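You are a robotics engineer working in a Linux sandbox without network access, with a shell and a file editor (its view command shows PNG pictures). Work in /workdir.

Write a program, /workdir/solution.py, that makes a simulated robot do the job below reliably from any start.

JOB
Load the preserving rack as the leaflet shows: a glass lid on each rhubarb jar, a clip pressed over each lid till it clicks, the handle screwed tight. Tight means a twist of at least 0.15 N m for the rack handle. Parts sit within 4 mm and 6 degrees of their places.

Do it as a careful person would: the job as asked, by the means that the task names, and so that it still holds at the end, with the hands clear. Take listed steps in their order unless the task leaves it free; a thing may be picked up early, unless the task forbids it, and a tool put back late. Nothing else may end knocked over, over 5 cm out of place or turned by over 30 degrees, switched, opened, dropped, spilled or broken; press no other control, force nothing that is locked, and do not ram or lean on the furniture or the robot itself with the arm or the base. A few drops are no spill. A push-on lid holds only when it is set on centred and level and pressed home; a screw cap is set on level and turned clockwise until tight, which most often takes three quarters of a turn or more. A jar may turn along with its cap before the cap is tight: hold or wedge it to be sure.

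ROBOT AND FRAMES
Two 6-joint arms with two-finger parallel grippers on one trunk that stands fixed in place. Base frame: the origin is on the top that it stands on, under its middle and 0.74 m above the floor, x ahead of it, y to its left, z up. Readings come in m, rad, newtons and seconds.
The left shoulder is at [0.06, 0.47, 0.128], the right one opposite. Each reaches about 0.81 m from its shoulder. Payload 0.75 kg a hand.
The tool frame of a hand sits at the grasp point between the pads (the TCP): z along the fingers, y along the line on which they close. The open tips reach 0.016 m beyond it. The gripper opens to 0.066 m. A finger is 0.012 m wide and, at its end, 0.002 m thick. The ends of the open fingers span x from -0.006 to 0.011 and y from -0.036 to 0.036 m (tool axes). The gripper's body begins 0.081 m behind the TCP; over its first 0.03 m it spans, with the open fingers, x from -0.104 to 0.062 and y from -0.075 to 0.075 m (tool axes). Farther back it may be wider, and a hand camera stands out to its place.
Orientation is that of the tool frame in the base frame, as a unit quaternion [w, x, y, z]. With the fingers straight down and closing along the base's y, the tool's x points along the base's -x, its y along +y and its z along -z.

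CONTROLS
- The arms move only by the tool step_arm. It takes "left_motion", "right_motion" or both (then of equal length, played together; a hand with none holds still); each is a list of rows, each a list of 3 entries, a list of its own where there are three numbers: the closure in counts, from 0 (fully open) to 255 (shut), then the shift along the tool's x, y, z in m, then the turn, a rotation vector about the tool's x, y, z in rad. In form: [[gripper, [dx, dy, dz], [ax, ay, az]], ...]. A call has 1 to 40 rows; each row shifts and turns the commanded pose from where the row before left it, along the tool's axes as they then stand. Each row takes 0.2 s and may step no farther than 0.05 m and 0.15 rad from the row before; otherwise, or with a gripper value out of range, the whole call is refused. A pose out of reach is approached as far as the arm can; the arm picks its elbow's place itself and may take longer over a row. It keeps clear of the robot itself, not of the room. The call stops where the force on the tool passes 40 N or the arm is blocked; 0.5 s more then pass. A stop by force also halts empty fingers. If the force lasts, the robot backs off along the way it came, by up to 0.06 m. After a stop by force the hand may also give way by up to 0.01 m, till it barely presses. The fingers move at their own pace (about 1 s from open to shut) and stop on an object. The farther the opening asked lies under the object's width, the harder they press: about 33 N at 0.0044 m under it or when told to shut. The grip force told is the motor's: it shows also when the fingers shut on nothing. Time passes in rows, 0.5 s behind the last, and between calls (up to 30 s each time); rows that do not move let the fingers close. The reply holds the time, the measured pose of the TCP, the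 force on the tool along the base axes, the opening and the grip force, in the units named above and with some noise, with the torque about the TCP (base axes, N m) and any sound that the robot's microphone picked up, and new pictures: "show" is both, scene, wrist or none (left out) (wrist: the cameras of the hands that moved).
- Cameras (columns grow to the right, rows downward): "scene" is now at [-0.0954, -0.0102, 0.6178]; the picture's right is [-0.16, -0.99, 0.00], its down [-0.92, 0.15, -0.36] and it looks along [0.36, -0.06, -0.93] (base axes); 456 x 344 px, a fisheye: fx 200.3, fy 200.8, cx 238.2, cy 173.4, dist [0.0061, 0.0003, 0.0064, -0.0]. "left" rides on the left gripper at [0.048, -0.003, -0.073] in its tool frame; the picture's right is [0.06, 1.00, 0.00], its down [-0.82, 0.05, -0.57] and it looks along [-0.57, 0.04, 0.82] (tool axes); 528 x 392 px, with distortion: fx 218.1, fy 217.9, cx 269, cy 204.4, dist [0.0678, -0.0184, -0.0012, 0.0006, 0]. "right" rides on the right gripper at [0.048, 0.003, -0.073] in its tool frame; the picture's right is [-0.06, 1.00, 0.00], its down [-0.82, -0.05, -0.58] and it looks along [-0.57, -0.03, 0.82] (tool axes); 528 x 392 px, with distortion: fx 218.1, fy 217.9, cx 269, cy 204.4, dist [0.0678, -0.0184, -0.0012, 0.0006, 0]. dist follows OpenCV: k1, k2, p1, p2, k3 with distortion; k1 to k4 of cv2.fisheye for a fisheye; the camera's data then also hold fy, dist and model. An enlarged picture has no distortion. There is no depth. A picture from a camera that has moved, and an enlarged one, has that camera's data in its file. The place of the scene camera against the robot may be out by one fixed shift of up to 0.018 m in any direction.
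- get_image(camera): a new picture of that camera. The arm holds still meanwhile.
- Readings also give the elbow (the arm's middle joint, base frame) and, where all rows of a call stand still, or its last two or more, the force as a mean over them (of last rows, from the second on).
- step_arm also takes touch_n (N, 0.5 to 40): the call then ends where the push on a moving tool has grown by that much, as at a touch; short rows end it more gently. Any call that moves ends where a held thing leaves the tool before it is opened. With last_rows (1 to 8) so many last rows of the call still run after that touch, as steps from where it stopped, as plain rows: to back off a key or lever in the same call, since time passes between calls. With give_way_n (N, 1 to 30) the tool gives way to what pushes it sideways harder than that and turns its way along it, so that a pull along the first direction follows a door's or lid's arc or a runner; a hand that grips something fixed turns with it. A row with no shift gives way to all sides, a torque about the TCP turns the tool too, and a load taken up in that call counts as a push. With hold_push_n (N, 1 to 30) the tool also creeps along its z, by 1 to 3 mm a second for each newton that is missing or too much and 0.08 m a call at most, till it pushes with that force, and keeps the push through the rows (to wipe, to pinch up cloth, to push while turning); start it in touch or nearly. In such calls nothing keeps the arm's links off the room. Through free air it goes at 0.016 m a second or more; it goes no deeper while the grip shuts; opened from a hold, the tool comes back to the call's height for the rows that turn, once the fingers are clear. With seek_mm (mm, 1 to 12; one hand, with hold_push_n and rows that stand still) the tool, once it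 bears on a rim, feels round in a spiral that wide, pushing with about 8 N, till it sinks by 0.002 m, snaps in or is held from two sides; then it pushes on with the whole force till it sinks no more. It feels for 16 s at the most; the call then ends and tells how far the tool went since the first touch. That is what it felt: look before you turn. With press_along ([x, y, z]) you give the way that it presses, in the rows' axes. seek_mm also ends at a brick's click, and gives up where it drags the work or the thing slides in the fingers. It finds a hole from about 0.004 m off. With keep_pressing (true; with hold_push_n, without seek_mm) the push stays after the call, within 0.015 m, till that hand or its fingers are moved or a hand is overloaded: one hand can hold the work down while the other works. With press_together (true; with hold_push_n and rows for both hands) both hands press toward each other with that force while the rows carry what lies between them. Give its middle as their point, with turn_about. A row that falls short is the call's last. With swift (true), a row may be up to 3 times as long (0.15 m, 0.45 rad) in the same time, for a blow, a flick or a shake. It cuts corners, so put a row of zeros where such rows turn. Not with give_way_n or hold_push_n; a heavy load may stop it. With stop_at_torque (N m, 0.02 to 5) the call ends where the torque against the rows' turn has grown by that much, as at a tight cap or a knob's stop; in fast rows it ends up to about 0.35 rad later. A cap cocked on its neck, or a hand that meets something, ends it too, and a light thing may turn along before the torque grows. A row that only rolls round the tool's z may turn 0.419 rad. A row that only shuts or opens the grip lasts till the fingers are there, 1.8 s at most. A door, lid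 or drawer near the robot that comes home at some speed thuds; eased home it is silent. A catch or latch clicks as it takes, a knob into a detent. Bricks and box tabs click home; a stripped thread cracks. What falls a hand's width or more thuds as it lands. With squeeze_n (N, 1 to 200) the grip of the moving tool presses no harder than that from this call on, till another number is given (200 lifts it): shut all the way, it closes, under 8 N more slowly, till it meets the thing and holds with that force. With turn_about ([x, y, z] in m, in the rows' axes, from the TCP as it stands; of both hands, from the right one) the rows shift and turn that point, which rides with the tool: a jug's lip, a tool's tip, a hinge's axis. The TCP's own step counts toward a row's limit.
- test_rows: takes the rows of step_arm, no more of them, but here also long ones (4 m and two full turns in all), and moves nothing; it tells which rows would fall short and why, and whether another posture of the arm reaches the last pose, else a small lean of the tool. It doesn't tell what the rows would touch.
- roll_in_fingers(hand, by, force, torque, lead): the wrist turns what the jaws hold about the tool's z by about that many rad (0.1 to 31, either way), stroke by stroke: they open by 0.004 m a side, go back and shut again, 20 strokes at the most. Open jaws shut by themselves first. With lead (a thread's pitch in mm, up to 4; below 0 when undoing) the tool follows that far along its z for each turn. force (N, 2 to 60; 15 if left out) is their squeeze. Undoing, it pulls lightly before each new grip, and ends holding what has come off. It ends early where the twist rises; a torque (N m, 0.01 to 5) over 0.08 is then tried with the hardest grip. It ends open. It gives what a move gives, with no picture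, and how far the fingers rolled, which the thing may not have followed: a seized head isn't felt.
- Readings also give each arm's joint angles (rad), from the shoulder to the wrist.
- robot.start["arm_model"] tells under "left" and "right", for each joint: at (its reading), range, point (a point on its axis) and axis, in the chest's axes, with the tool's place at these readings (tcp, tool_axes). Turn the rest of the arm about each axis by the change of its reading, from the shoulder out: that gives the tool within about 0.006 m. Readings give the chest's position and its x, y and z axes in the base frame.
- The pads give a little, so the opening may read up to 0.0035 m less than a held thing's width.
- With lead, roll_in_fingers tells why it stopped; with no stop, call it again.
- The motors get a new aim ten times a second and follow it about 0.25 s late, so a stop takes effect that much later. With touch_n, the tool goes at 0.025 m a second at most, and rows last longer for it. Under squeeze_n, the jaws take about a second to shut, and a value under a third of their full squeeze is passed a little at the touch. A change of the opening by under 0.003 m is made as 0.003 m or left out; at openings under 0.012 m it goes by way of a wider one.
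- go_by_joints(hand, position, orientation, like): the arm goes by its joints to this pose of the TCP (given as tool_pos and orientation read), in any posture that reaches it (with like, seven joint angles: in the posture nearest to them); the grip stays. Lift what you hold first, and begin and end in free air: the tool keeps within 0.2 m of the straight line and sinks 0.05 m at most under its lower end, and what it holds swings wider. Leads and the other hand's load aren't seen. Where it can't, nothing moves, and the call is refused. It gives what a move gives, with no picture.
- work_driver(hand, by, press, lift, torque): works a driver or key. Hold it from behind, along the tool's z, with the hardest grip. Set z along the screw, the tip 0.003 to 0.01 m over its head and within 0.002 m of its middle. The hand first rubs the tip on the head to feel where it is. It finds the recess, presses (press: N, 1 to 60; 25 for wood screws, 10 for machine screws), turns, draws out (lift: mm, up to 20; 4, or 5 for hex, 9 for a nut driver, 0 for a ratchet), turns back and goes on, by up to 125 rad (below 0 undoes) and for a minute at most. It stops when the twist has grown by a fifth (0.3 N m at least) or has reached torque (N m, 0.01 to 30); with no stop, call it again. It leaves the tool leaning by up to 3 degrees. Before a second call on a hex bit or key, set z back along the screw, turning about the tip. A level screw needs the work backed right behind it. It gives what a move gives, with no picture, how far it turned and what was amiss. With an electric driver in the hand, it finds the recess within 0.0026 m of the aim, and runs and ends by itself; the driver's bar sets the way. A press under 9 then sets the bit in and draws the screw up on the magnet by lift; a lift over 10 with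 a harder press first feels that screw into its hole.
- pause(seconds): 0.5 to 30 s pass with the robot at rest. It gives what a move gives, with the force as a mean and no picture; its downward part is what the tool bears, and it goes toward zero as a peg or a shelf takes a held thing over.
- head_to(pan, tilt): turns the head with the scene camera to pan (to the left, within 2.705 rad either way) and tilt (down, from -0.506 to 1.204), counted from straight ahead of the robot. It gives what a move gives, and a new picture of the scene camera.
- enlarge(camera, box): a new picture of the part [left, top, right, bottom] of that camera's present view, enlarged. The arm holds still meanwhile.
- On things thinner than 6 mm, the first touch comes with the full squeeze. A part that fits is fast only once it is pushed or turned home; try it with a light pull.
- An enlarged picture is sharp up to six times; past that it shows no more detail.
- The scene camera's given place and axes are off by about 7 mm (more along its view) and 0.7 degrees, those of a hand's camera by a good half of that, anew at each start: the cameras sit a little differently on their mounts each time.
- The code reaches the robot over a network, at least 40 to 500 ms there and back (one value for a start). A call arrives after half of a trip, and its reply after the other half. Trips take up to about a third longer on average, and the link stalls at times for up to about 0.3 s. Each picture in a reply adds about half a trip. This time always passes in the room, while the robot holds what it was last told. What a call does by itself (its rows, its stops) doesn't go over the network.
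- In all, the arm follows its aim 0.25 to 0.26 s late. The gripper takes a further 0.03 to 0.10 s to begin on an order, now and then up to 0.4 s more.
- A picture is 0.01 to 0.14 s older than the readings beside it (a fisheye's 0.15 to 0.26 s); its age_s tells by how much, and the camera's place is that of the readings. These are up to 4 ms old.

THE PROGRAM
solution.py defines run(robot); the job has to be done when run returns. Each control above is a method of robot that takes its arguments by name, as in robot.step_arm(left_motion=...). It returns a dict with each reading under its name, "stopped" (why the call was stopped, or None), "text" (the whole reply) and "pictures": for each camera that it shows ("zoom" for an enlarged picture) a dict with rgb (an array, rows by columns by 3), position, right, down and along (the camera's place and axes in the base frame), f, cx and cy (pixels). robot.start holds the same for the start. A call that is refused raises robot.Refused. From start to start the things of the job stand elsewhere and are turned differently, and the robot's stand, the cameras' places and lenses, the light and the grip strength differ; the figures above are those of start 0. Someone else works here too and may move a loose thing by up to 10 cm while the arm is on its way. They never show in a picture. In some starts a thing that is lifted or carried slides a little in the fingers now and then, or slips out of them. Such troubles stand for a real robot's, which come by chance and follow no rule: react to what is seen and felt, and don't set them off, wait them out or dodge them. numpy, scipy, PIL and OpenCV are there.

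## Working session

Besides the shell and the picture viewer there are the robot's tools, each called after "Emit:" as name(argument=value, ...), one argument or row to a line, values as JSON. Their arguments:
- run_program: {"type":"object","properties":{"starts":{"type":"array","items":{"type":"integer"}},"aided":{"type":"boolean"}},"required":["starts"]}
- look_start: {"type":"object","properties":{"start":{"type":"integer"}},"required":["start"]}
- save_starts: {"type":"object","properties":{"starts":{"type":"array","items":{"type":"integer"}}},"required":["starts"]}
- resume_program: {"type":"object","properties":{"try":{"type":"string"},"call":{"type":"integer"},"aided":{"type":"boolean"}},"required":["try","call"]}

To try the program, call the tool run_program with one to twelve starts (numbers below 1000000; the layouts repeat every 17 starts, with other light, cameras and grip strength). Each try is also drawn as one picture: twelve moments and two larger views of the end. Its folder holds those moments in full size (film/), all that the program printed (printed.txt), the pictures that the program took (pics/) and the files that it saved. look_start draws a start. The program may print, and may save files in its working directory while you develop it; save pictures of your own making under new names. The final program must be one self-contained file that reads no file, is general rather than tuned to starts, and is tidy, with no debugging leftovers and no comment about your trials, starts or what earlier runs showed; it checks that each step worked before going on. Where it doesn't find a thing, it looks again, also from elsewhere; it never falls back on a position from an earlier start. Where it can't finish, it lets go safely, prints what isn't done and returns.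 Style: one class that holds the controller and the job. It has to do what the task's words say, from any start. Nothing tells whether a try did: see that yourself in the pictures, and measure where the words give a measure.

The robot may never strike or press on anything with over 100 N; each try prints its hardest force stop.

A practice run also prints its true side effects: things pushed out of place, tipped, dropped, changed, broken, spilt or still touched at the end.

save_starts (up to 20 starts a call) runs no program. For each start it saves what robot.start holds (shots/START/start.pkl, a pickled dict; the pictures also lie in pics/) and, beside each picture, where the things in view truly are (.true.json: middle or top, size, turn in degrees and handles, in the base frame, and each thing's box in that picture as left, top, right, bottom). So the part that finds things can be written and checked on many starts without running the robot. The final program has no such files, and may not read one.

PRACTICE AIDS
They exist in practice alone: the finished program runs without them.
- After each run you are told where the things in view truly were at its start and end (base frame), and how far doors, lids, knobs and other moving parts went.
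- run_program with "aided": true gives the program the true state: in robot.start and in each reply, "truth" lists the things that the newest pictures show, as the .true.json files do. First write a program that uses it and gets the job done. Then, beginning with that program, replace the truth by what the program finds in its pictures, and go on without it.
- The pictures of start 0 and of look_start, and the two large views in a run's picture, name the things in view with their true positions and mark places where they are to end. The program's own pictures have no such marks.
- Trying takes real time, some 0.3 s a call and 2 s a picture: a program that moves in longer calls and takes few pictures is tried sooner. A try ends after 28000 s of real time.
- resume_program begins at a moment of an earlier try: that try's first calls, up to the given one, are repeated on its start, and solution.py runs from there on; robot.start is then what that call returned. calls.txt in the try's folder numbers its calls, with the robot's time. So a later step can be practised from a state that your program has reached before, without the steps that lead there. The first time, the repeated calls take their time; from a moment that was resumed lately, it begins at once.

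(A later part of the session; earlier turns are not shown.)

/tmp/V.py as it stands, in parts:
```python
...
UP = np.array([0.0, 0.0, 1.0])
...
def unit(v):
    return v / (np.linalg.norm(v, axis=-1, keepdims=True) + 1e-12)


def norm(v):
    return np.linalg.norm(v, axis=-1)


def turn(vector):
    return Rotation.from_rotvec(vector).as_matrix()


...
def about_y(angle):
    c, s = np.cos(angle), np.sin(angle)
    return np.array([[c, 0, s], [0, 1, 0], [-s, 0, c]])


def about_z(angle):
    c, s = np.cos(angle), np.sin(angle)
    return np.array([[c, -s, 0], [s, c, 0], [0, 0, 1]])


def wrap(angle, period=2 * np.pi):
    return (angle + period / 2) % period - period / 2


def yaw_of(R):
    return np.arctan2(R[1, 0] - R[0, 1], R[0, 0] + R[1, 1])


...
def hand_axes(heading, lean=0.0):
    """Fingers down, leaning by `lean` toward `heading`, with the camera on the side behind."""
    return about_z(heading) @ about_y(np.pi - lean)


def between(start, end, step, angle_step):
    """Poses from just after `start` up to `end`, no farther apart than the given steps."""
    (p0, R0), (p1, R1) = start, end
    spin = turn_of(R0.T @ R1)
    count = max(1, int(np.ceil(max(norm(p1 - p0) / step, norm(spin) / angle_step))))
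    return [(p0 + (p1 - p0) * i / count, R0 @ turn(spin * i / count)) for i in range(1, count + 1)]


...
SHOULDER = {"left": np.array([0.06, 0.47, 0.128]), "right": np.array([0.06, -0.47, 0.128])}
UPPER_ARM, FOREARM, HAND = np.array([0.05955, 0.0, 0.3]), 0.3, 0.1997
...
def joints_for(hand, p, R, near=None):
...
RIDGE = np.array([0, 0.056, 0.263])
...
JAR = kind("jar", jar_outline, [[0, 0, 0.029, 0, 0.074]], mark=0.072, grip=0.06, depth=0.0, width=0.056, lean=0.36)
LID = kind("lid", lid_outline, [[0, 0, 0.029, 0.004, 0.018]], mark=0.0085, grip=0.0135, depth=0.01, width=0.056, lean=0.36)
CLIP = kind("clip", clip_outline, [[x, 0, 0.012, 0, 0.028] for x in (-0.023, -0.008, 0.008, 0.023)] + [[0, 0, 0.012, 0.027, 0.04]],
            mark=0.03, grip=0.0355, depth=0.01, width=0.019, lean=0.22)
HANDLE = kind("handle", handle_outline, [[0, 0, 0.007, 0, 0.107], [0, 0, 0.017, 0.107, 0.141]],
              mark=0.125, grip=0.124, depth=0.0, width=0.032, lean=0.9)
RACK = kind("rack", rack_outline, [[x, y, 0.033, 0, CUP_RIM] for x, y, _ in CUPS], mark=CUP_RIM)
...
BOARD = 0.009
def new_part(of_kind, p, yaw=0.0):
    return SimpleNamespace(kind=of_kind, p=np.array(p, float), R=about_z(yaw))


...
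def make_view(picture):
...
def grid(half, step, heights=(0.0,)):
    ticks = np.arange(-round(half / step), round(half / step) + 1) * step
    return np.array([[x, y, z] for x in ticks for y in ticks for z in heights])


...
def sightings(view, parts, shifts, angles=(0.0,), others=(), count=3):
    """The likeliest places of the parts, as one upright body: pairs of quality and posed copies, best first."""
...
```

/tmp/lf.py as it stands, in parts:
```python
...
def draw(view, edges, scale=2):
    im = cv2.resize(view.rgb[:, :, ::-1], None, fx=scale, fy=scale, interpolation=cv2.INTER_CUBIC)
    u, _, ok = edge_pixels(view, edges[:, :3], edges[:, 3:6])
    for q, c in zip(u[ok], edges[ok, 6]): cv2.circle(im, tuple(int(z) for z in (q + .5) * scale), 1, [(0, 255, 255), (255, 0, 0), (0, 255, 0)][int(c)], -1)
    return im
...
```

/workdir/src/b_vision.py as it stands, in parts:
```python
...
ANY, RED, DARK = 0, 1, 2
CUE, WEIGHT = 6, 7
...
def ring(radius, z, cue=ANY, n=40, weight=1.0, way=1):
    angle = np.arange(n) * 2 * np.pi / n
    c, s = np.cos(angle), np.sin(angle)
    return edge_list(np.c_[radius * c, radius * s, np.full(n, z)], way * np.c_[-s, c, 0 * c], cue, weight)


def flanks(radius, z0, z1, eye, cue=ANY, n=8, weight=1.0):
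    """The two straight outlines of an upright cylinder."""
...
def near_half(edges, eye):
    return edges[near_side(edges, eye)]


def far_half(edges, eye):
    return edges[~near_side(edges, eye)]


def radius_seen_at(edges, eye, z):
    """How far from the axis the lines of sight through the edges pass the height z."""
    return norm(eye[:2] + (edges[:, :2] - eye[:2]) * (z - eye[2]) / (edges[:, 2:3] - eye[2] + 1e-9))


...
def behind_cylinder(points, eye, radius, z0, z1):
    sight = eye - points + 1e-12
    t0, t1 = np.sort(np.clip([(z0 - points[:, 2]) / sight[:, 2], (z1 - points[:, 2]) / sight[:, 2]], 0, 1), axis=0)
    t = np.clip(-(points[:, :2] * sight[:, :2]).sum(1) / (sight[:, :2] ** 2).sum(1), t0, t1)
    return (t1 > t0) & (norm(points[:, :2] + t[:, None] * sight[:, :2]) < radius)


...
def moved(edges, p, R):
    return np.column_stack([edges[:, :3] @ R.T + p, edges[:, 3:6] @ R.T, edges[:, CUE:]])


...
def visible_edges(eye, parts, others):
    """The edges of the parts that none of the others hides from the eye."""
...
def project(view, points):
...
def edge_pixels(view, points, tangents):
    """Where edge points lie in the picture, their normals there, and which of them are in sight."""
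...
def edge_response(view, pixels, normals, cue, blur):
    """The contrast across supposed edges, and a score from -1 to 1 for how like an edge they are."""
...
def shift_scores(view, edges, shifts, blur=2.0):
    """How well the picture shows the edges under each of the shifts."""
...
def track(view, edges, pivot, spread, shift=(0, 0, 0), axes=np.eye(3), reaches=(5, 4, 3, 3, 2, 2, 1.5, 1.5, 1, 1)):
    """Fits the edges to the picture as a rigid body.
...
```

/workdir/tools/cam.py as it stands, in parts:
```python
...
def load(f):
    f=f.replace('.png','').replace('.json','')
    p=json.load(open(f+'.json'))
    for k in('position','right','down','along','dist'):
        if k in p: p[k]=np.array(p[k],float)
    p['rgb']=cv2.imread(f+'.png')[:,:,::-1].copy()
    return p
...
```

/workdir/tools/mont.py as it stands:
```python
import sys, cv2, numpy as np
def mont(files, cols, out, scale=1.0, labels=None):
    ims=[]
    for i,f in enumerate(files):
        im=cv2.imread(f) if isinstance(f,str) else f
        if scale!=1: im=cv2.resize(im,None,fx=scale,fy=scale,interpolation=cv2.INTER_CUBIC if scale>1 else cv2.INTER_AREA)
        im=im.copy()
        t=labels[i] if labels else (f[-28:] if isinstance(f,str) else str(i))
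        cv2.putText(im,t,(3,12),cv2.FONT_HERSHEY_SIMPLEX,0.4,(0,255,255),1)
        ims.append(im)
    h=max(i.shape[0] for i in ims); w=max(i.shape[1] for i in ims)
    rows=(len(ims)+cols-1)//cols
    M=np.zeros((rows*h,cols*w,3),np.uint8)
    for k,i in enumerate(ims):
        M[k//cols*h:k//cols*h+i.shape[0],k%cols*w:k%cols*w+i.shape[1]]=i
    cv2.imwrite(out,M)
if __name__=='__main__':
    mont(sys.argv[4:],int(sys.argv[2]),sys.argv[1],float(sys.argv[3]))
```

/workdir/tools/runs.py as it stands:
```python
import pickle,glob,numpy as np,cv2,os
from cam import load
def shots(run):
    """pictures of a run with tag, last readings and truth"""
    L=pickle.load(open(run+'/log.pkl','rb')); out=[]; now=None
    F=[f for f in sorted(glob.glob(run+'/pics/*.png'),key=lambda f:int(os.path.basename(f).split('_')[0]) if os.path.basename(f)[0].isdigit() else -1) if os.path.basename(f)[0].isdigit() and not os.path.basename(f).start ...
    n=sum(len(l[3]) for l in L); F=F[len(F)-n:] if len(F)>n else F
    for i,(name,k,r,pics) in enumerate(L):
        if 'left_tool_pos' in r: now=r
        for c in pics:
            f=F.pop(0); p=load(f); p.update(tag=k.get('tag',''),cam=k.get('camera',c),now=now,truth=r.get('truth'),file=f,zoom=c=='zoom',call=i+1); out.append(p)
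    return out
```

```bash
cd /workdir && grep -v -E "times; it|stops so far" runs/020_start24/notes.txt | cut -c1-210 | head -34; for n in 19 25 12 17 32 5 9; do echo == $n; grep -E "lens|leaflet grip|STOPPED|TEXT|\[\{" runs/020_start$n/notes.txt | grep -v "times; it" | sed "s/'name': 'preserving rack leaflet', //; s/'size': \[0.42, 0.193, 0.265\], //" | cut -c1-130; done
```

```text
2 lens True [ 2.3  0.1 -0.4]
4 lens True [-5.8  1.6  4.6]
5   glide [-34.9   0.  -36.2] err [-0.8 -0.8  0. ] trim [ 1.3  2.6 -2.6  2.  -0.  -0.6] F [8.8 0.4 6.1]
6   glide [ 0.  0. 58.] err [ 0.1 -0.4 -1.6] trim [ 1.3  2.3 -8.6  0.   6.4  1.3] F [ -8.7   5.9 -10.1]
8 leaflet 0.47284569437241786 [174.7 303.    5.5] {'name': 'preserving rack leaflet', 'centre': [0.184, 0.303, 0.133], 'size': [0.42, 0.193, 0.265], 'yaw': 35.0, 'tilt': 0, 'foot_top_z': [0.0, 0.265]}
9   glide [-218.5 -142.5    2.4] err [ 4.7  0.7 -0.7] trim [-50.    2.4   2.7  50.   50.  -50. ] F [ 0.2 -2.7  5.4]
10   glide [-4.7 -0.4  0.7] err [6.7 6.4 0.7] trim [-50.    0.7  -0.1  50.   50.  -50. ] F [-0.1 -2.9 -3.7]
11 TEXT left hand out of reach, approached as far as the arm can: row 2 (row 2: joint 5 at its end (1 is at the shoulder); short by 0.004 m and 0.0 rad)
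11   glide [-6.5 -6.6 -0.7] err [2.6 2.6 0.6] trim [-50.    5.3   1.7  29.4  50.  -50. ] F [ 3.3  0.9 -2.7]
12   glide [-2.7 -2.5 -1.6] err [3.3 6.2 1.2] trim [-50.    3.6   2.1  39.6  50.  -50. ] F [ 3.3  3.7 -0.8]
13   glide [-3.3 -6.2 -0.2] err [4.8 6.6 2.3] trim [-50.    3.8   1.6  16.5  50.  -50. ] F [ 1.5 -0.6  2.1]
14 TEXT left hand out of reach, approached as far as the arm can: row 2 (row 2: joint 5 at its end (1 is at the shoulder); short by 0.004 m and 0.0 rad)
14   glide [-5.  -6.5 -2.3] err [5.7 9.  2. ] trim [-50.    9.7   6.5  18.   50.  -50. ] F [2.9 1.3 1.3]
15   glide [-5.6 -9.1 -2. ] err [6.2 7.8 1.3] trim [-50.   11.1   7.7  15.5  50.  -50. ] F [ 4.5 -0.4  1. ]
17   glide [ 14.4  -7.7 -35.7] err [ 1.   4.7 -6.9] trim [-50.  -25.7  10.5  50.   35.  -50. ] F [ 0.6 -3.9  6.1]
18   glide [-1.2 -4.6  6.9] err [-2.6 11.3 -0.6] trim [-50.  -22.9  12.4  50.   25.4 -50. ] F [-0.2  3.2 -5.9]
19   glide [  2.6 -11.2   0.6] err [ 1.8 10.8 -0.8] trim [-50.  -20.3   8.2  50.   44.8 -50. ] F [ 1.3  4.1 -7.8]
20   glide [ -2.  -10.8   0.8] err [ 0.9 13.   0.7] trim [-50.  -19.   11.6  50.   50.  -50. ] F [ 1.2  3.7 -6.6]
21   glide [ -1.  -13.   -0.7] err [ 1.5 13.9  0.5] trim [-50.  -12.6   9.8  50.   50.  -50. ] F [-1.   4.1 -7.9]
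22   glide [ -1.5 -13.9  -0.5] err [ 3.3 13.9  1.4] trim [-50.  -10.2  11.2  50.   50.  -50. ] F [ 2.5  4.  -7. ]
23   glide [ -3.2 -14.   -1.4] err [ 4.  13.7  2.4] trim [-50.   -7.3  13.   36.5  50.  -50. ] F [ 4.   2.6 -3.2]
25   glide [ 34.9  -7.1 -55.8] err [-4.6  4.  -6.7] trim [-50.  -33.2  17.8  37.8   3.  -50. ] F [-1.   5.6  3.5]
27 leaflet grip 0.0031
28   glide [ 2.5 -4.4 43. ] err [ -0.3   4.3 -10.6] trim [-50.  -43.4  -5.2  37.5  -0.5 -50. ] F [ -0.3   4.6 -24.9]
30 [{'name': 'preserving rack leaflet', 'centre': [0.181, 0.31, 0.168], 'size': [0.42, 0.193, 0.265], 'yaw': 36.0, 'tilt': 1, 'foot_top_z': [0.033, 0.303]}]
31 STOPPED stopped in row 4 (left hand): the force on the tool passed its limit at 40 N (the readings are from after the stop); the commanded pose is now the measured one
31 TEXT stopped in row 4 (left hand): the force on the tool passed its limit at 40 N (the readings are from after the stop); the commanded pose is now the measured one
31   glide [ -73.1 -418.6   15. ] err [ 81.  403.  -12.8] trim [-50.  -43.4  -5.2  37.5  -0.5 -50. ] F [ 0.8 -6.9  2.2]
32 [{'name': 'preserving rack leaflet', 'centre': [0.18, 0.302, 0.168], 'size': [0.42, 0.193, 0.265], 'yaw': 37.0, 'tilt': 5, 'foot_top_z': [0.016, 0.32]}]
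34   glide [ 385.1 -143.7  -27.2] err [ -4.9 -17.7  14.7] trim [  9.   -5.7 -15.8   8.5  -0.4  11.3] F [11.1  4.  -9.2]
36   glide [ -1.8 -17.1  48. ] err [-1.2  3.9  3.8] trim [  3.9   6.5 -22.1   0.4   7.2   5. ] F [11.1  4.3 -8.6]
37 [{'name': 'preserving rack leaflet', 'centre': [-0.214, 0.164, 0.133], 'size': [0.42, 0.193, 0.265], 'yaw': 34.0, 'tilt': 0, 'foot_top_z': [0.0, 0.265]}]
38   glide [611.9 252.2 -78.8] err [4.7 2.8 3.3] trim [-4.  -5.2  0.8 -1.5  2.2 -6.9] F [-1.2 -1.4  3.9]
== 19
2 lens True [-3.9  1.4  2.1]
4 lens True [-4.6  2.7  2. ]
15 leaflet grip 0.0029
18 [{'centre': [0.213, 0.243, 0.176], 'yaw': 56.0, 'tilt': 8, 'foot_top_z': [0.025, 0.326]}]
20 [{'centre': [-0.209, 0.151, 0.168], 'yaw': 27.0, 'tilt': 3, 'foot_top_z': [0.023, 0.313]}]
24 [{'centre': [-0.211, 0.147, 0.133], 'yaw': 28.0, 'tilt': 0, 'foot_top_z': [0.0, 0.265]}]
== 25
2 lens True [-4.3  4.8  2. ]
4 lens True [ 1.5  3.  -2.9]
15 leaflet grip 0.0028
18 [{'centre': [0.205, 0.276, 0.168], 'yaw': 64.0, 'tilt': 1, 'foot_top_z': [0.032, 0.304]}]
20 [{'centre': [-0.215, 0.149, 0.169], 'yaw': 33.0, 'tilt': 2, 'foot_top_z': [0.03, 0.307]}]
24 [{'centre': [-0.215, 0.148, 0.133], 'yaw': 33.0, 'tilt': 0, 'foot_top_z': [0.0, 0.265]}]
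== 12
2 lens True [-2.1  1.3 -1.4]
4 lens True [-6.9 -2.5  5.1]
15 leaflet grip 0.0026
18 [{'centre': [0.188, 0.245, 0.164], 'yaw': 44.0, 'tilt': 1, 'foot_top_z': [0.028, 0.301]}]
20 [{'centre': [-0.217, 0.15, 0.166], 'yaw': 32.0, 'tilt': 2, 'foot_top_z': [0.028, 0.303]}]
24 [{'centre': [-0.216, 0.15, 0.133], 'yaw': 32.0, 'tilt': 0, 'foot_top_z': [0.0, 0.265]}]
== 17
2 lens True [-2.1 -3.3 -2.1]
4 lens True [ 2.2 -1.5 -0.8]
15 leaflet grip 0.0025
18 [{'centre': [0.132, 0.259, 0.165], 'yaw': 47.0, 'tilt': 2, 'foot_top_z': [0.028, 0.302]}]
20 [{'centre': [-0.216, 0.148, 0.161], 'yaw': 29.0, 'tilt': 2, 'foot_top_z': [0.021, 0.3]}]
24 [{'centre': [-0.212, 0.145, 0.133], 'yaw': 29.0, 'tilt': 0, 'foot_top_z': [0.0, 0.265]}]
== 32
2 lens True [ 0.6  4.6 -1.7]
4 lens True [-1.5 -0.8  2.1]
15 leaflet grip 0.0027
18 [{'centre': [0.144, 0.255, 0.167], 'yaw': 51.0, 'tilt': 2, 'foot_top_z': [0.025, 0.309]}]
20 [{'centre': [-0.216, 0.152, 0.163], 'yaw': 34.0, 'tilt': 3, 'foot_top_z': [0.02, 0.306]}]
24 [{'centre': [-0.209, 0.151, 0.133], 'yaw': 34.0, 'tilt': 0, 'foot_top_z': [0.0, 0.265]}]
== 5
2 lens True [-1.4  2.9 -4. ]
4 lens True [-5.3  0.6 11.2]
15 leaflet grip 0.0026
18 [{'centre': [0.28, 0.349, 0.166], 'yaw': 49.0, 'tilt': 2, 'foot_top_z': [0.028, 0.304]}]
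20 [{'centre': [-0.226, 0.151, 0.154], 'yaw': 32.0, 'tilt': 5, 'foot_top_z': [0.011, 0.296]}]
24 [{'centre': [-0.218, 0.147, 0.133], 'yaw': 33.0, 'tilt': 0, 'foot_top_z': [0.0, 0.265]}]
== 9
2 lens True [-2.2 -1.8  0.5]
4 lens True [-2.2  0.8  5. ]
15 leaflet grip 0.0029
18 [{'centre': [0.228, 0.285, 0.171], 'yaw': 50.0, 'tilt': 3, 'foot_top_z': [0.032, 0.31]}]
20 [{'centre': [-0.227, 0.128, 0.167], 'yaw': 25.0, 'tilt': 3, 'foot_top_z': [0.024, 0.31]}]
24 [{'centre': [-0.221, 0.128, 0.133], 'yaw': 25.0, 'tilt': 0, 'foot_top_z': [0.0, 0.265]}]
```

```bash
cd /workdir && cat > /tmp/a.py <<'E'
import sys; sys.path[:0]=['/workdir/tools']
from runs import shots; from mont import mont
S=shots('runs/020_start9'); print([(p['tag'],p['rgb'].shape[:2],round(p['f'])) for p in S])
mont([p['file'] for p in S if p['tag'] in('leaflet','parked','over2') or 'tile' in p['tag']][:12],4,'/tmp/m.png',0.85,[p['tag'] for p in S if p['tag'] in('leaflet','parked','over2') or 'tile' in p['tag']])
E
python3 /tmp/a.py
```

```text
[('', (392, 528), 218), ('', (392, 528), 218), ('head', (344, 456), 200), ('over', (344, 456), 200), ('leaflet', (392, 528), 218), ('leaflet', (392, 528), 218), ('at', (392, 528), 218), ('held', (392, 528), 218), ('heldscene', (344, 456), 200), ('heldscene', (344, 456), 200), ('parked', (392, 528), 218), ('over2', (344, 456), 200), ('tile 0.1 -0.25', (456, 456), 406), ('tile 0.1 0.05', (456, 456), 453), ('tile 0.1 0.35', (456, 456), 447), ('tile 0.4 -0.25', (456, 456), 549), ('tile 0.4 0.05', (456, 456), 645), ('tile 0.4 0.35', (456, 456), 601), ('tile 0.7 -0.25', (456, 456), 613), ('tile 0.7 0.05', (456, 456), 797), ('tile 0.7 0.35', (456, 456), 754)]
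```

View /tmp/m.png

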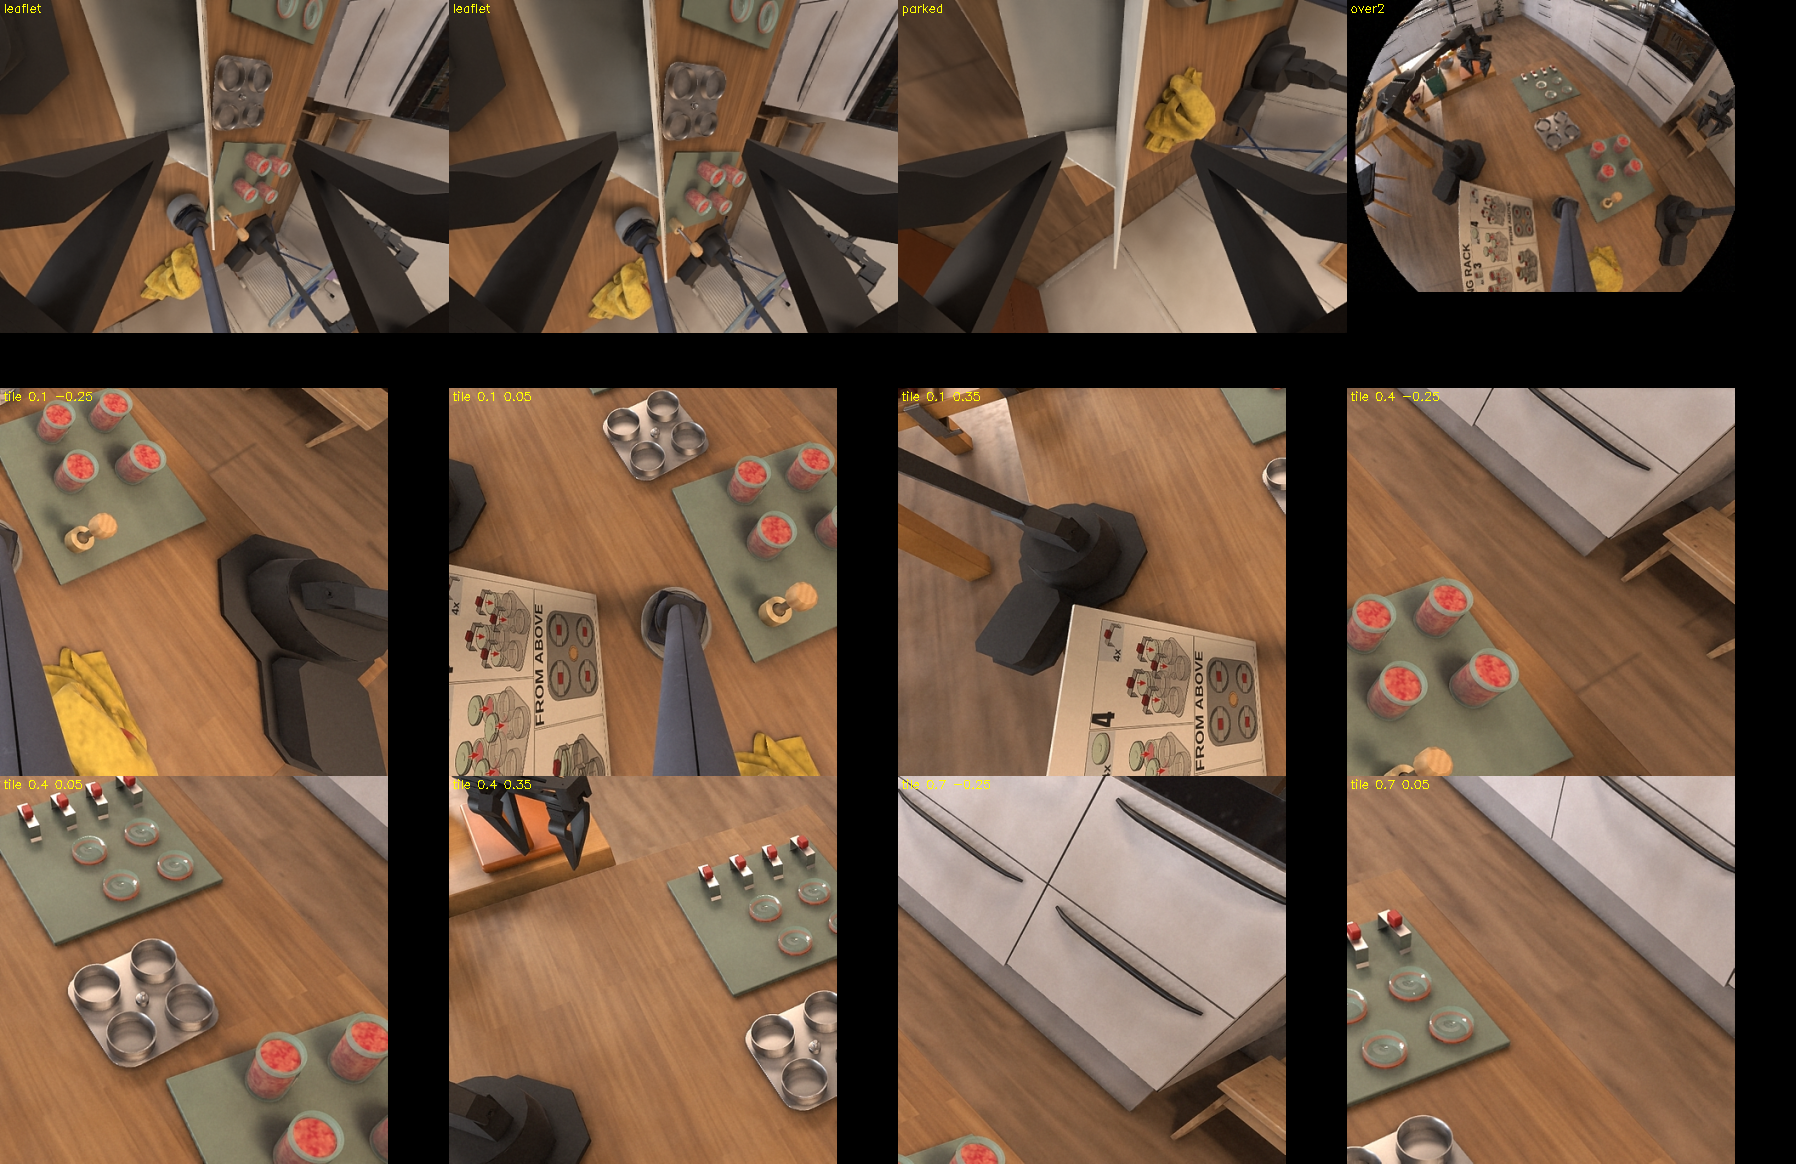

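```bash
cd /tmp && cat > /tmp/b.py <<'E'
from V import *
d=np.radians; np.set_printoptions(precision=2,suppress=True,linewidth=200)
homes=[(.14,.256,48,0),(.257,.342,37,0),(.183,.263,43,0),(.274,.355,47,0),(.223,.294,54,0),(.191,.243,42,0),(.244,.226,59,-10),(.184,.303,35,0),(.214,.274,62,0),(.135,.248,40,0),(.16,.33,35,0)]
way = [((0.15, 0.265), 25), ((0.05, 0.235), 8), ((-0.05, 0.205), 5), ((-0.14, 0.18), 12), ((-0.21, 0.14), 30)]
def ridge(p,R,back,side,flip):
    z=R@unit(np.array([0,-.149,-.258])); u=R[:,0]*flip; M=np.column_stack([u,np.cross(z,u),z])@about_y(side)
    return p+R@RIDGE+z*.012-M[:,2]*back,M
for flip in (1,-1):
 for side in d([-25,25]):
  Q=[];W=[]
  for x,y,yaw,t in homes:
    P=np.array([x,y,0]);R=about_z(d(yaw))@turn([d(t),0,0]); look=(P+R@[0,.038,0]+.38*UP,hand_axes(d(yaw-90)))
    for lift in (.04,.14):
      poses=[look,ridge(P,R,.07,side,flip),ridge(P,R,0,side,flip),ridge(P+.04*UP,R,0,side,flip)]+[ridge(np.r_[c,lift],about_z(d(a)),0,side,flip) for c,a in way]+[ridge(np.r_[way[-1][0],0],about_z(d(30)),.07,side,flip),(np.array([-.229,.173,.38]),hand_axes(d(-60)))]
      q=joints_for('left',*look)
      for a,b in zip(poses,poses[1:]):
        for p,M in between(a,b,.02,.1):
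            q=joints_for('left',p,M,q); Q.append(q); w=p-M[:,2]*HAND-SHOULDER['left']; W.append([norm(w[:2]),norm(w)])
  print(flip,side,np.min(Q,0),np.max(Q,0),np.min(W,0),np.max(W,0))
E
python3 b.py; cat > /tmp/sv.py <<'E'
from lf import *
from runs import shots
N={'rhubarb jar': JAR, 'glass lid': LID, 'spring clip': CLIP, 'rack handle': HANDLE, 'preserving rack': RACK}
for n in sys.argv[1:]:
    S=shots(f'/workdir/runs/020_start{n}'); T=[t for t in S[0]['truth']]; T=pickle.load(open(f'/workdir/runs/020_start{n}/log.pkl','rb'))[0][2]['truth']
    F={}; t0=time.time()
    for p in S:
        if 'tile' not in p['tag']: continue
        v=make_view(p); v.eye-=[0,0,.018]; x,y=map(float,p['tag'].split()[1:])
        for K,z,step,ang,c in ((JAR,BOARD,.005,[0],6),(LID,BOARD,.005,[0],6),(HANDLE,BOARD,.005,[0],3),(CLIP,BOARD,.005,np.radians([0,45,90,135]),6),(RACK,0,.008,np.radians(np.arange(0,90,10)),2)):
            for q,(P,) in sightings(v,[new_part(K,[x,y,z])],grid(.16,step),ang,count=c): F.setdefault(K.name,[]).append((q,P))
    print('start',n,'%.0fs'%(time.time()-t0))
    for k,f in F.items():
        f.sort(key=lambda x:-x[0]); keep=[]
        for q,P in f:
            if all(norm(P.p-o.p)>.03 for _,o in keep): keep.append((q,P))
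        TT=[t for t in T if N.get(t['name']) is keep[0][1].kind]; o=[]
        for q,P in keep[:len(TT)+2]:
            t=min(TT,key=lambda t:norm(P.p[:2]-t['centre'][:2])); e=(P.p-[*t['centre'][:2],t['foot_top_z'][0]])*1e3
            o.append('%.2f(%.0f,%.0f,%.0f%s)'%(q,*e,';%.0f'%np.degrees(wrap(yaw_of(P.R)-np.radians(t['yaw']),np.pi/(2 if k=='rack' else 1))) if k in('clip','rack') else '') if norm(e)<60 else '%.2f@%.2f,%.2f'%(q,*P.p[:2]))
        print('  ',k,*o)
E
python3 sv.py 9 12 > a.txt & python3 sv.py 19 32 > b.txt; wait; cat a.txt b.txt
```

```text
1 -0.4363323129985824 [-2.69 -1.12  0.34 -0.73  0.91 -1.3 ] [0.61 0.48 2.44 0.53 2.33 2.96] [0.03 0.26] [0.41 0.61]
1 0.4363323129985824 [-2.66 -0.99  0.34 -0.    1.31 -1.3 ] [-0.49  0.72  2.33  0.93  2.5   1.44] [0.06 0.29] [0.51 0.64]
-1 -0.4363323129985824 [-2.66 -0.99  0.34 -0.07  1.31 -3.02] [-0.42  0.72  2.33  0.93  2.5   0.33] [0.06 0.29] [0.51 0.64]
-1 0.4363323129985824 [-2.69 -1.12  0.34 -0.73  0.91 -3.16] [0.61 0.48 2.44 0.53 2.33 0.36] [0.03 0.26] [0.41 0.61]
start 9 29s
   jar 0.52(16,-3,-6) 0.51(14,-2,-2) 0.48(12,-2,-0) 0.47(12,-1,-1) 0.20@0.46,0.18 0.19@0.57,0.19
   lid 0.65(9,-5,-1) 0.63(8,-3,-0) 0.62(9,-5,-1) 0.61(9,-5,-1) 0.23@0.20,-0.12 0.19@0.36,-0.17
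   handle 0.23(15,-3,-2) 0.23@-0.01,0.03 0.20@0.45,-0.41
   clip 0.66(8,-5,0;-0) 0.65(9,-4,-0;-1) 0.62(9,-6,-0;-0) 0.62(10,-6,-1;-1) 0.25@0.26,-0.22 0.24@0.83,-0.35
   rack 0.41(12,-5,-2;1) 0.18@0.52,0.27 0.18@0.58,0.20
start 12 28s
   jar 0.50(-17,13,-2) 0.48(-15,12,-1) 0.48(-18,12,-1) 0.47(-15,12,-2) 0.21@0.56,0.19 0.20@0.45,0.18
   lid 0.64(-14,6,1) 0.64(-17,7,1) 0.64(-15,6,-0) 0.63(-15,8,0) 0.21@0.26,-0.06 0.21@0.17,-0.12
   handle 0.29(-14,12,-2) 0.19@0.78,-0.19 0.18@0.49,-0.38
   clip 0.62(-12,5,-0;-1) 0.61(-9,7,-1;-1) 0.61(-12,5,-0;-2) 0.57(-12,6,1;-2) 0.26@0.24,-0.21 0.24@0.78,-0.36
   rack 0.43(-16,10,0;-1) 0.15@0.58,0.20 0.13@0.20,-0.05
start 19 30s
   jar 0.40(3,5,-3) 0.40(6,2,-4) 0.38(2,3,-4) 0.37(4,-0,-3) 0.20@0.46,0.17 0.20@0.56,0.18
   lid 0.54(-8,-9,-1) 0.52(-12,-9,-1) 0.51(-7,-6,-3) 0.49(-9,-10,-2) 0.22@0.20,-0.12 0.19@0.29,-0.06
   handle 0.25(8,4,-1) 0.18@0.51,-0.39 0.17@0.54,-0.41
   clip 0.50(-11,-16,1;-2) 0.50(-12,-14,-1;-3) 0.49(-15,-13,-0;-2) 0.49(-16,-12,-0;-3) 0.25@0.27,-0.21 0.24@0.35,-0.14
   rack 0.35(3,-5,-8;-0) 0.15@0.51,0.24 0.14@0.59,0.20
start 32 28s
   jar 0.46(-18,-3,-2) 0.45(-16,-3,-2) 0.44(-19,-4,-2) 0.42(-18,-4,-1) 0.21@0.51,0.17 0.21@0.57,0.23
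   lid 0.63(-27,-5,-2) 0.57(-31,-7,-1) 0.57(-29,-7,-2) 0.56(-27,-6,-1) 0.22@0.21,-0.09 0.19@0.25,-0.21
   handle 0.30(-15,-6,-0) 0.20@0.47,-0.41 0.18@-0.02,0.04
   clip 0.52(-35,-8,1;-0) 0.51(-31,-9,-1;-1) 0.51(-32,-9,-1;0) 0.50(-35,-8,-0;-1) 0.24@0.34,-0.15 0.21@0.77,-0.37
   rack 0.48(-21,-5,-5;-0) 0.20(-56,-20,-2;-1) 0.13@0.52,0.32
```

```bash
cd /tmp && cat > /tmp/b2.py <<'E'
exec(open('/tmp/b.py').read().split('for flip in')[0])
def ev(poses):
    Q=[];W=[]; q=joints_for('left',*poses[0])
    for a,b in zip(poses,poses[1:]):
        for p,M in between(a,b,.02,.1):
            q=joints_for('left',p,M,q); Q.append(q); w=p-M[:,2]*HAND-SHOULDER['left']; W.append([norm(w[:2]),norm(w)])
    return np.array([np.max(Q,0)[4],np.min(W,0)[0],np.max(W,0)[1],np.abs(np.array(Q)[:,5]).max()])
for side in d([0,12,20]):
  print('side',side)
  for x,y,yaw,t in homes:
    P=np.array([x,y,0]);R=about_z(d(yaw))@turn([d(t),0,0]); look=(P+R@[0,.0,0]+.39*UP,hand_axes(d(yaw-90),.25)); r=lambda *a:ridge(*a,side,1)
    print(ev([look,r(P,R,.06),r(P,R,0),r(P+.04*UP,R,0)]),*[ev([r(P+.04*UP,R,0)]+[r(np.r_[c,l],about_z(d(a)),0) for (c,a),l in zip(way,L)]) for L in ([.04]*5,[.14,.14,.1,.04,.04])])
  print(ev([r(np.r_[way[-1][0],0],about_z(d(30)),b) for b in(0,.06)]+[(np.array([-.21,.14,.39]),hand_axes(d(-60),.25))]))
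E
python3 b2.py; cat > /tmp/a.py <<'E'
import sys; sys.path[:0]=['/workdir/tools']
from lf import *
from runs import shots
ims=[]
for n in (9,12,19,32,5,17):
    S=shots(f'/workdir/runs/020_start{n}'); T=pickle.load(open(f'/workdir/runs/020_start{n}/log.pkl','rb'))[0][2]['truth']; t=[t for t in T if 'handle' in t['name']][0]
    v=make_view([p for p in S if p['tag']=='tile 0.1 -0.25'][0]); v.eye-=[0,0,.018]
    q,(P,)=sightings(v,[new_part(HANDLE,[*t['centre'][:2],BOARD])],grid(.03,.003))[0]; u=(project(v,P.p+.08*UP)*7).astype(int)
    ims.append(draw(v,visible_edges(v.eye,[P],[]),7)[u[1]-230:u[1]+230,u[0]-280:u[0]+280])
mont(ims,3,'/tmp/m.png')
E
python3 a.py
```

```text
side 0.0
[1.9  0.11 0.48 0.54] [1.71 0.07 0.52 1.51] [1.71 0.07 0.52 1.52]
[1.86 0.09 0.48 2.56] [1.71 0.07 0.52 2.3 ] [1.71 0.07 0.52 2.3 ]
[1.85 0.08 0.49 1.06] [1.71 0.07 0.52 1.51] [1.71 0.07 0.52 1.52]
[1.85 0.08 0.49 2.33] [1.71 0.07 0.52 2.13] [1.71 0.07 0.52 2.13]
[1.85 0.07 0.49 1.09] [1.71 0.07 0.52 1.51] [1.71 0.07 0.52 1.52]
[1.84 0.09 0.49 1.11] [1.71 0.07 0.52 1.51] [1.71 0.07 0.52 1.52]
[1.83 0.12 0.51 0.49] [1.71 0.07 0.52 1.51] [1.71 0.07 0.52 1.52]
[1.87 0.03 0.47 1.75] [1.71 0.06 0.52 1.59] [1.71 0.06 0.52 1.62]
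[1.87 0.11 0.49 0.7 ] [1.71 0.07 0.52 1.51] [1.71 0.07 0.52 1.52]
[1.88 0.09 0.49 0.73] [1.71 0.07 0.52 1.51] [1.71 0.07 0.52 1.52]
[2.65 0.   0.46 4.65] [1.71 0.03 0.52 1.53] [1.71 0.03 0.52 1.55]
[2.25 0.4  0.61 1.11]
side 0.20943951023931956
[1.91 0.16 0.49 0.48] [1.97 0.09 0.55 1.04] [1.97 0.09 0.55 1.16]
[1.87 0.05 0.49 2.04] [1.97 0.07 0.55 1.87] [1.97 0.07 0.55 1.89]
[1.86 0.12 0.49 0.78] [1.97 0.09 0.55 1.04] [1.97 0.09 0.55 1.16]
[1.85 0.06 0.49 1.75] [1.97 0.07 0.55 1.67] [1.97 0.07 0.55 1.69]
[1.86 0.12 0.49 0.8 ] [1.97 0.09 0.55 1.04] [1.97 0.09 0.55 1.16]
[1.85 0.13 0.5  0.84] [1.97 0.09 0.55 1.04] [1.97 0.09 0.55 1.16]
[1.84 0.17 0.52 0.35] [1.97 0.09 0.55 1.04] [1.97 0.09 0.55 1.16]
[1.88 0.06 0.48 1.07] [1.97 0.08 0.55 1.05] [1.97 0.07 0.55 1.16]
[1.88 0.16 0.49 0.54] [1.97 0.09 0.55 1.04] [1.97 0.09 0.55 1.16]
[1.89 0.14 0.49 0.55] [1.97 0.09 0.55 1.04] [1.97 0.09 0.55 1.16]
[2.21 0.05 0.46 0.7 ] [1.97 0.06 0.55 1.04] [1.97 0.05 0.55 1.16]
[2.3  0.41 0.61 1.11]
side 0.3490658503988659
[1.97 0.18 0.49 0.48] [2.14 0.11 0.57 0.85] [2.14 0.11 0.57 1.02]
[1.87 0.05 0.49 1.65] [2.14 0.07 0.57 1.51] [2.14 0.07 0.57 1.54]
[1.87 0.15 0.49 0.67] [2.14 0.11 0.57 0.85] [2.14 0.11 0.57 1.02]
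[1.86 0.07 0.49 1.43] [2.14 0.08 0.57 1.34] [2.14 0.08 0.57 1.38]
[1.87 0.15 0.49 0.69] [2.14 0.11 0.57 0.85] [2.14 0.11 0.57 1.02]
[1.86 0.17 0.5  0.72] [2.14 0.11 0.57 0.85] [2.14 0.11 0.57 1.02]
[1.85 0.2  0.52 0.35] [2.14 0.11 0.57 0.85] [2.14 0.11 0.57 1.02]
[1.97 0.09 0.48 0.85] [2.14 0.1  0.57 0.85] [2.14 0.09 0.57 1.02]
[1.9  0.19 0.49 0.48] [2.14 0.11 0.57 0.85] [2.14 0.11 0.57 1.02]
[1.93 0.17 0.49 0.48] [2.14 0.11 0.57 0.85] [2.14 0.11 0.57 1.02]
[2.21 0.07 0.47 0.57] [2.14 0.08 0.57 0.85] [2.14 0.08 0.57 1.02]
[2.39 0.41 0.61 1.11]
```

View /tmp/m.png

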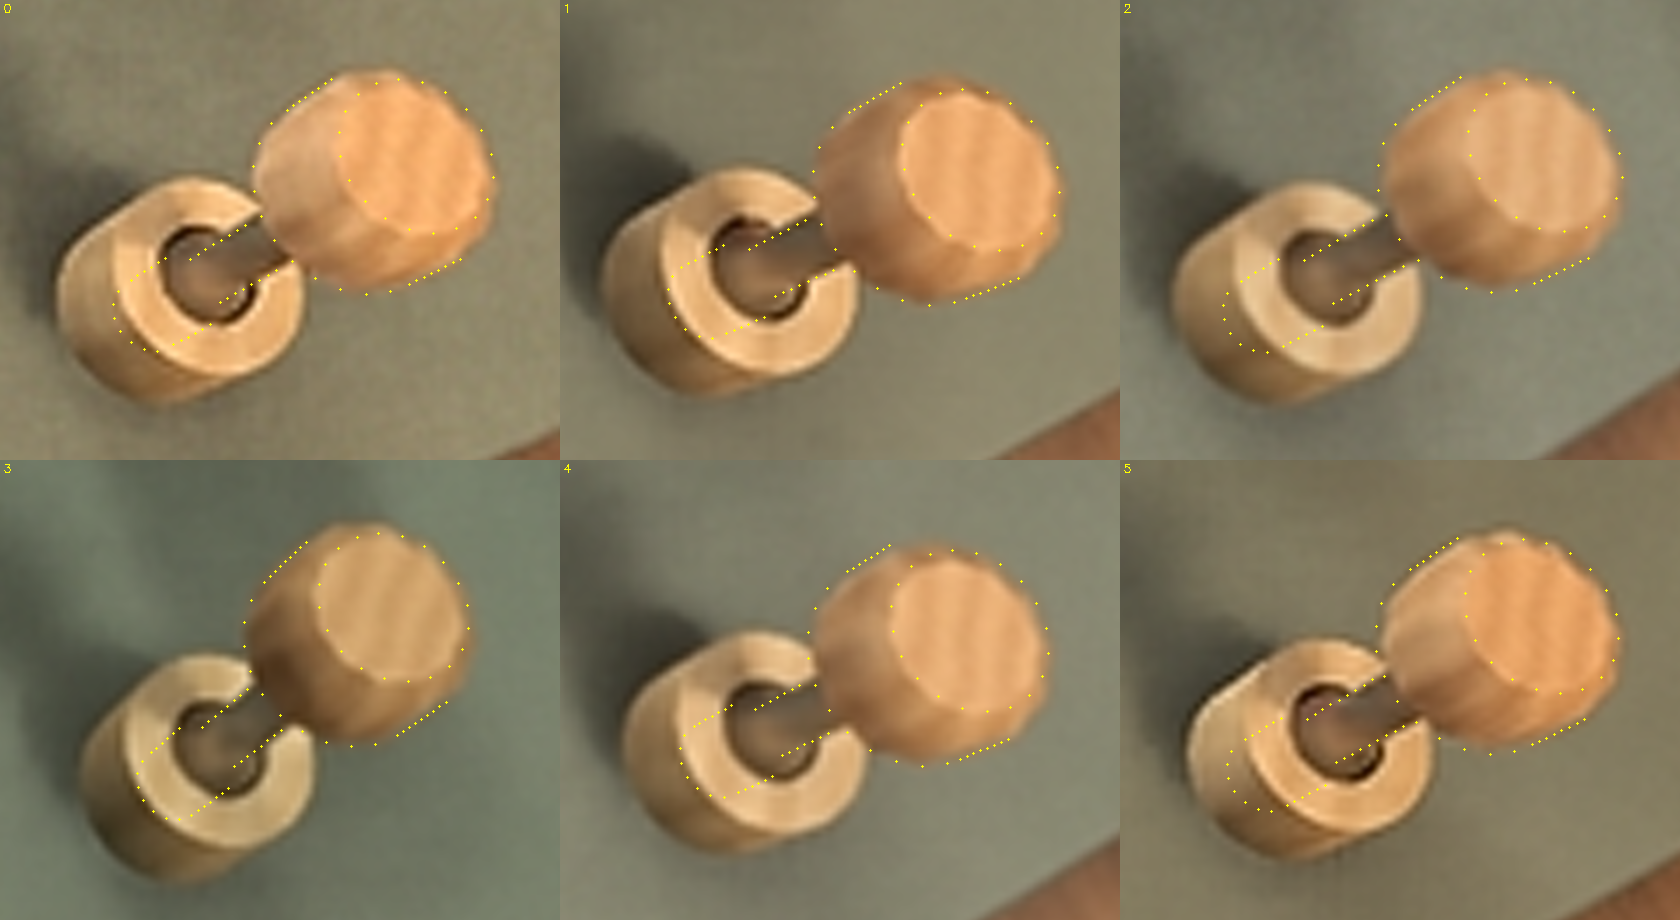

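```bash
cd /tmp && cat > /tmp/hf.py <<'E'
from lf import *
from runs import shots
from scipy.optimize import minimize
def handle(eye,m,cue=RED):
    rk,rt,z0,z1,rs,rn,zn=m[:7]
    shaft=np.vstack([flanks(rs,zn+.006,.106,eye,n=12),flanks(rn,.001,zn,eye,n=6),near_half(ring(rn,0,n=16),eye)])
    shaft=shaft[~behind_cylinder(shaft[:,:3],eye,.0165,z0,.141)]
    top=ring(rt,.141,n=20); far=far_half(ring(rk,z1,cue,n=24),eye); far=far[radius_seen_at(far,eye,.141)>rt+.0015]
    low=near_half(ring(rk,z0,cue,n=24),eye)
    return np.vstack([shaft,flanks(rk,z0,z1,eye,cue),top,far,low])
def holder(eye,m):
    ro,ri,h=m[7:]
    return np.vstack([far_half(ring(ro,h,RED,n=28),eye),near_half(ring(ro,h,n=28,weight=.4),eye),ring(ri,h,DARK,n=16),flanks(ro,.002,h-.002,eye,RED,n=6),near_half(ring(ro,0,RED,n=28),eye)])
def body(eye,m,held):
    H=handle(eye,m,ANY if held else RED)
    if held: return H
    H=H[H[:,2]>.045]; O=holder(eye,m); O=O[~(behind_cylinder(O[:,:3],eye,.017,.107,.141)|behind_cylinder(O[:,:3],eye,.005,.04,.11))]
    return np.vstack([H,O])
D=[]
m=np.array([.0153,.012,.112,.136,.0045,.007,.028,.016,.008,.04])
for n in (9,12,19,32,5,17,25):
    S=shots(f'/workdir/runs/020_start{n}'); T=pickle.load(open(f'/workdir/runs/020_start{n}/log.pkl','rb'))[0][2]['truth']; t=[t for t in T if 'handle' in t['name']][0]
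    v=make_view([p for p in S if p['tag']=='tile 0.1 -0.25'][0]); v.eye-=[0,0,.018]; D.append([v,np.r_[t['centre'][:2],BOARD],np.eye(3),False])
for run,calls in (('015_start3',(500,502)),('015_start10',range(457,462)),('016_start3',(2,4,10,12,14,20,41))):
    for p in shots('/workdir/runs/'+run):
        if p['call'] in calls:
            t=[t for t in p['truth'] if 'handle' in t['name']][0]; D.append([make_view(p),np.r_[t['centre'][:2],t['foot_top_z'][0]],np.eye(3),t['foot_top_z'][0]>.012])
for d in D:
    v,p,R,h=d; E=moved(body(v.eye-p,m,h),p,R); g=grid(.03,.002,(-.01,-.005,0,.005,.01)); d[1]=p+g[shift_scores(v,E,g).argmax()]
for it in range(4):
    Q=[]
    for d in D:
        v,p,R,h=d; piv=p+R[:,2]*.12; sh,sp,q=track(v,moved(body(R.T@(v.eye-p),m,h),p,R),piv,[.005]*3+[.05,.05,.001]); d[1]=piv+sh+sp@(p-piv); d[2]=sp@R; Q.append(round(q*100))
    f=lambda m:-np.mean([np.mean(np.abs(edge_response(v,*(lambda u,n,s:(u[None],n[None]))(*edge_pixels(v,E[:,:3],E[:,3:6])),E[:,CUE],1.0)[0])**.5) for v,p,R,h in D for E in [moved(body(R.T@(v.eye-p),m,h),p,R)]])
    m=minimize(f,m,method='Nelder-Mead',options=dict(initial_simplex=np.vstack([m,m+np.eye(10)*.0005]),maxfev=200)).x; print(m*1e3,Q)
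ims=[]
for v,p,R,h in [D[i] for i in (0,3,8,10,12,13,15,17)]:
    k=6 if v.f[0]>300 else 2; u=(project(v,p+.09*UP)*k).astype(int); im=draw(v,moved(body(R.T@(v.eye-p),m,h),p,R),k); ims.append(im[max(u[1]-260,0):,max(u[0]-200,0):][:520,:400])
mont(ims,4,'/tmp/m.png')
E
python3 hf.py
```

```text
[ 15.6  12.  113.6 135.6   4.7   6.3  24.4  17.5   9.1  42.7] [38, 42, 39, 43, 39, 36, 44, 31, 31, 29, 27, 33, 28, 18, 19, 16, 26, 20]
[ 15.7  11.9 114.3 135.5   4.8   6.5  25.1  17.8   9.2  41.8] [48, 51, 48, 52, 48, 48, 50, 48, 36, 41, 41, 46, 45, 36, 26, 17, 30, 21]
[ 15.7  11.9 114.4 135.4   4.7   6.6  25.9  18.    9.3  41.1] [49, 54, 50, 55, 49, 49, 54, 50, 49, 45, 45, 49, 48, 42, 25, 18, 32, 22]
[ 15.7  11.8 114.4 135.4   4.8   6.7  27.5  18.1   9.3  40.5] [49, 55, 50, 57, 50, 49, 55, 52, 50, 47, 46, 51, 50, 41, 25, 16, 32, 23]
```

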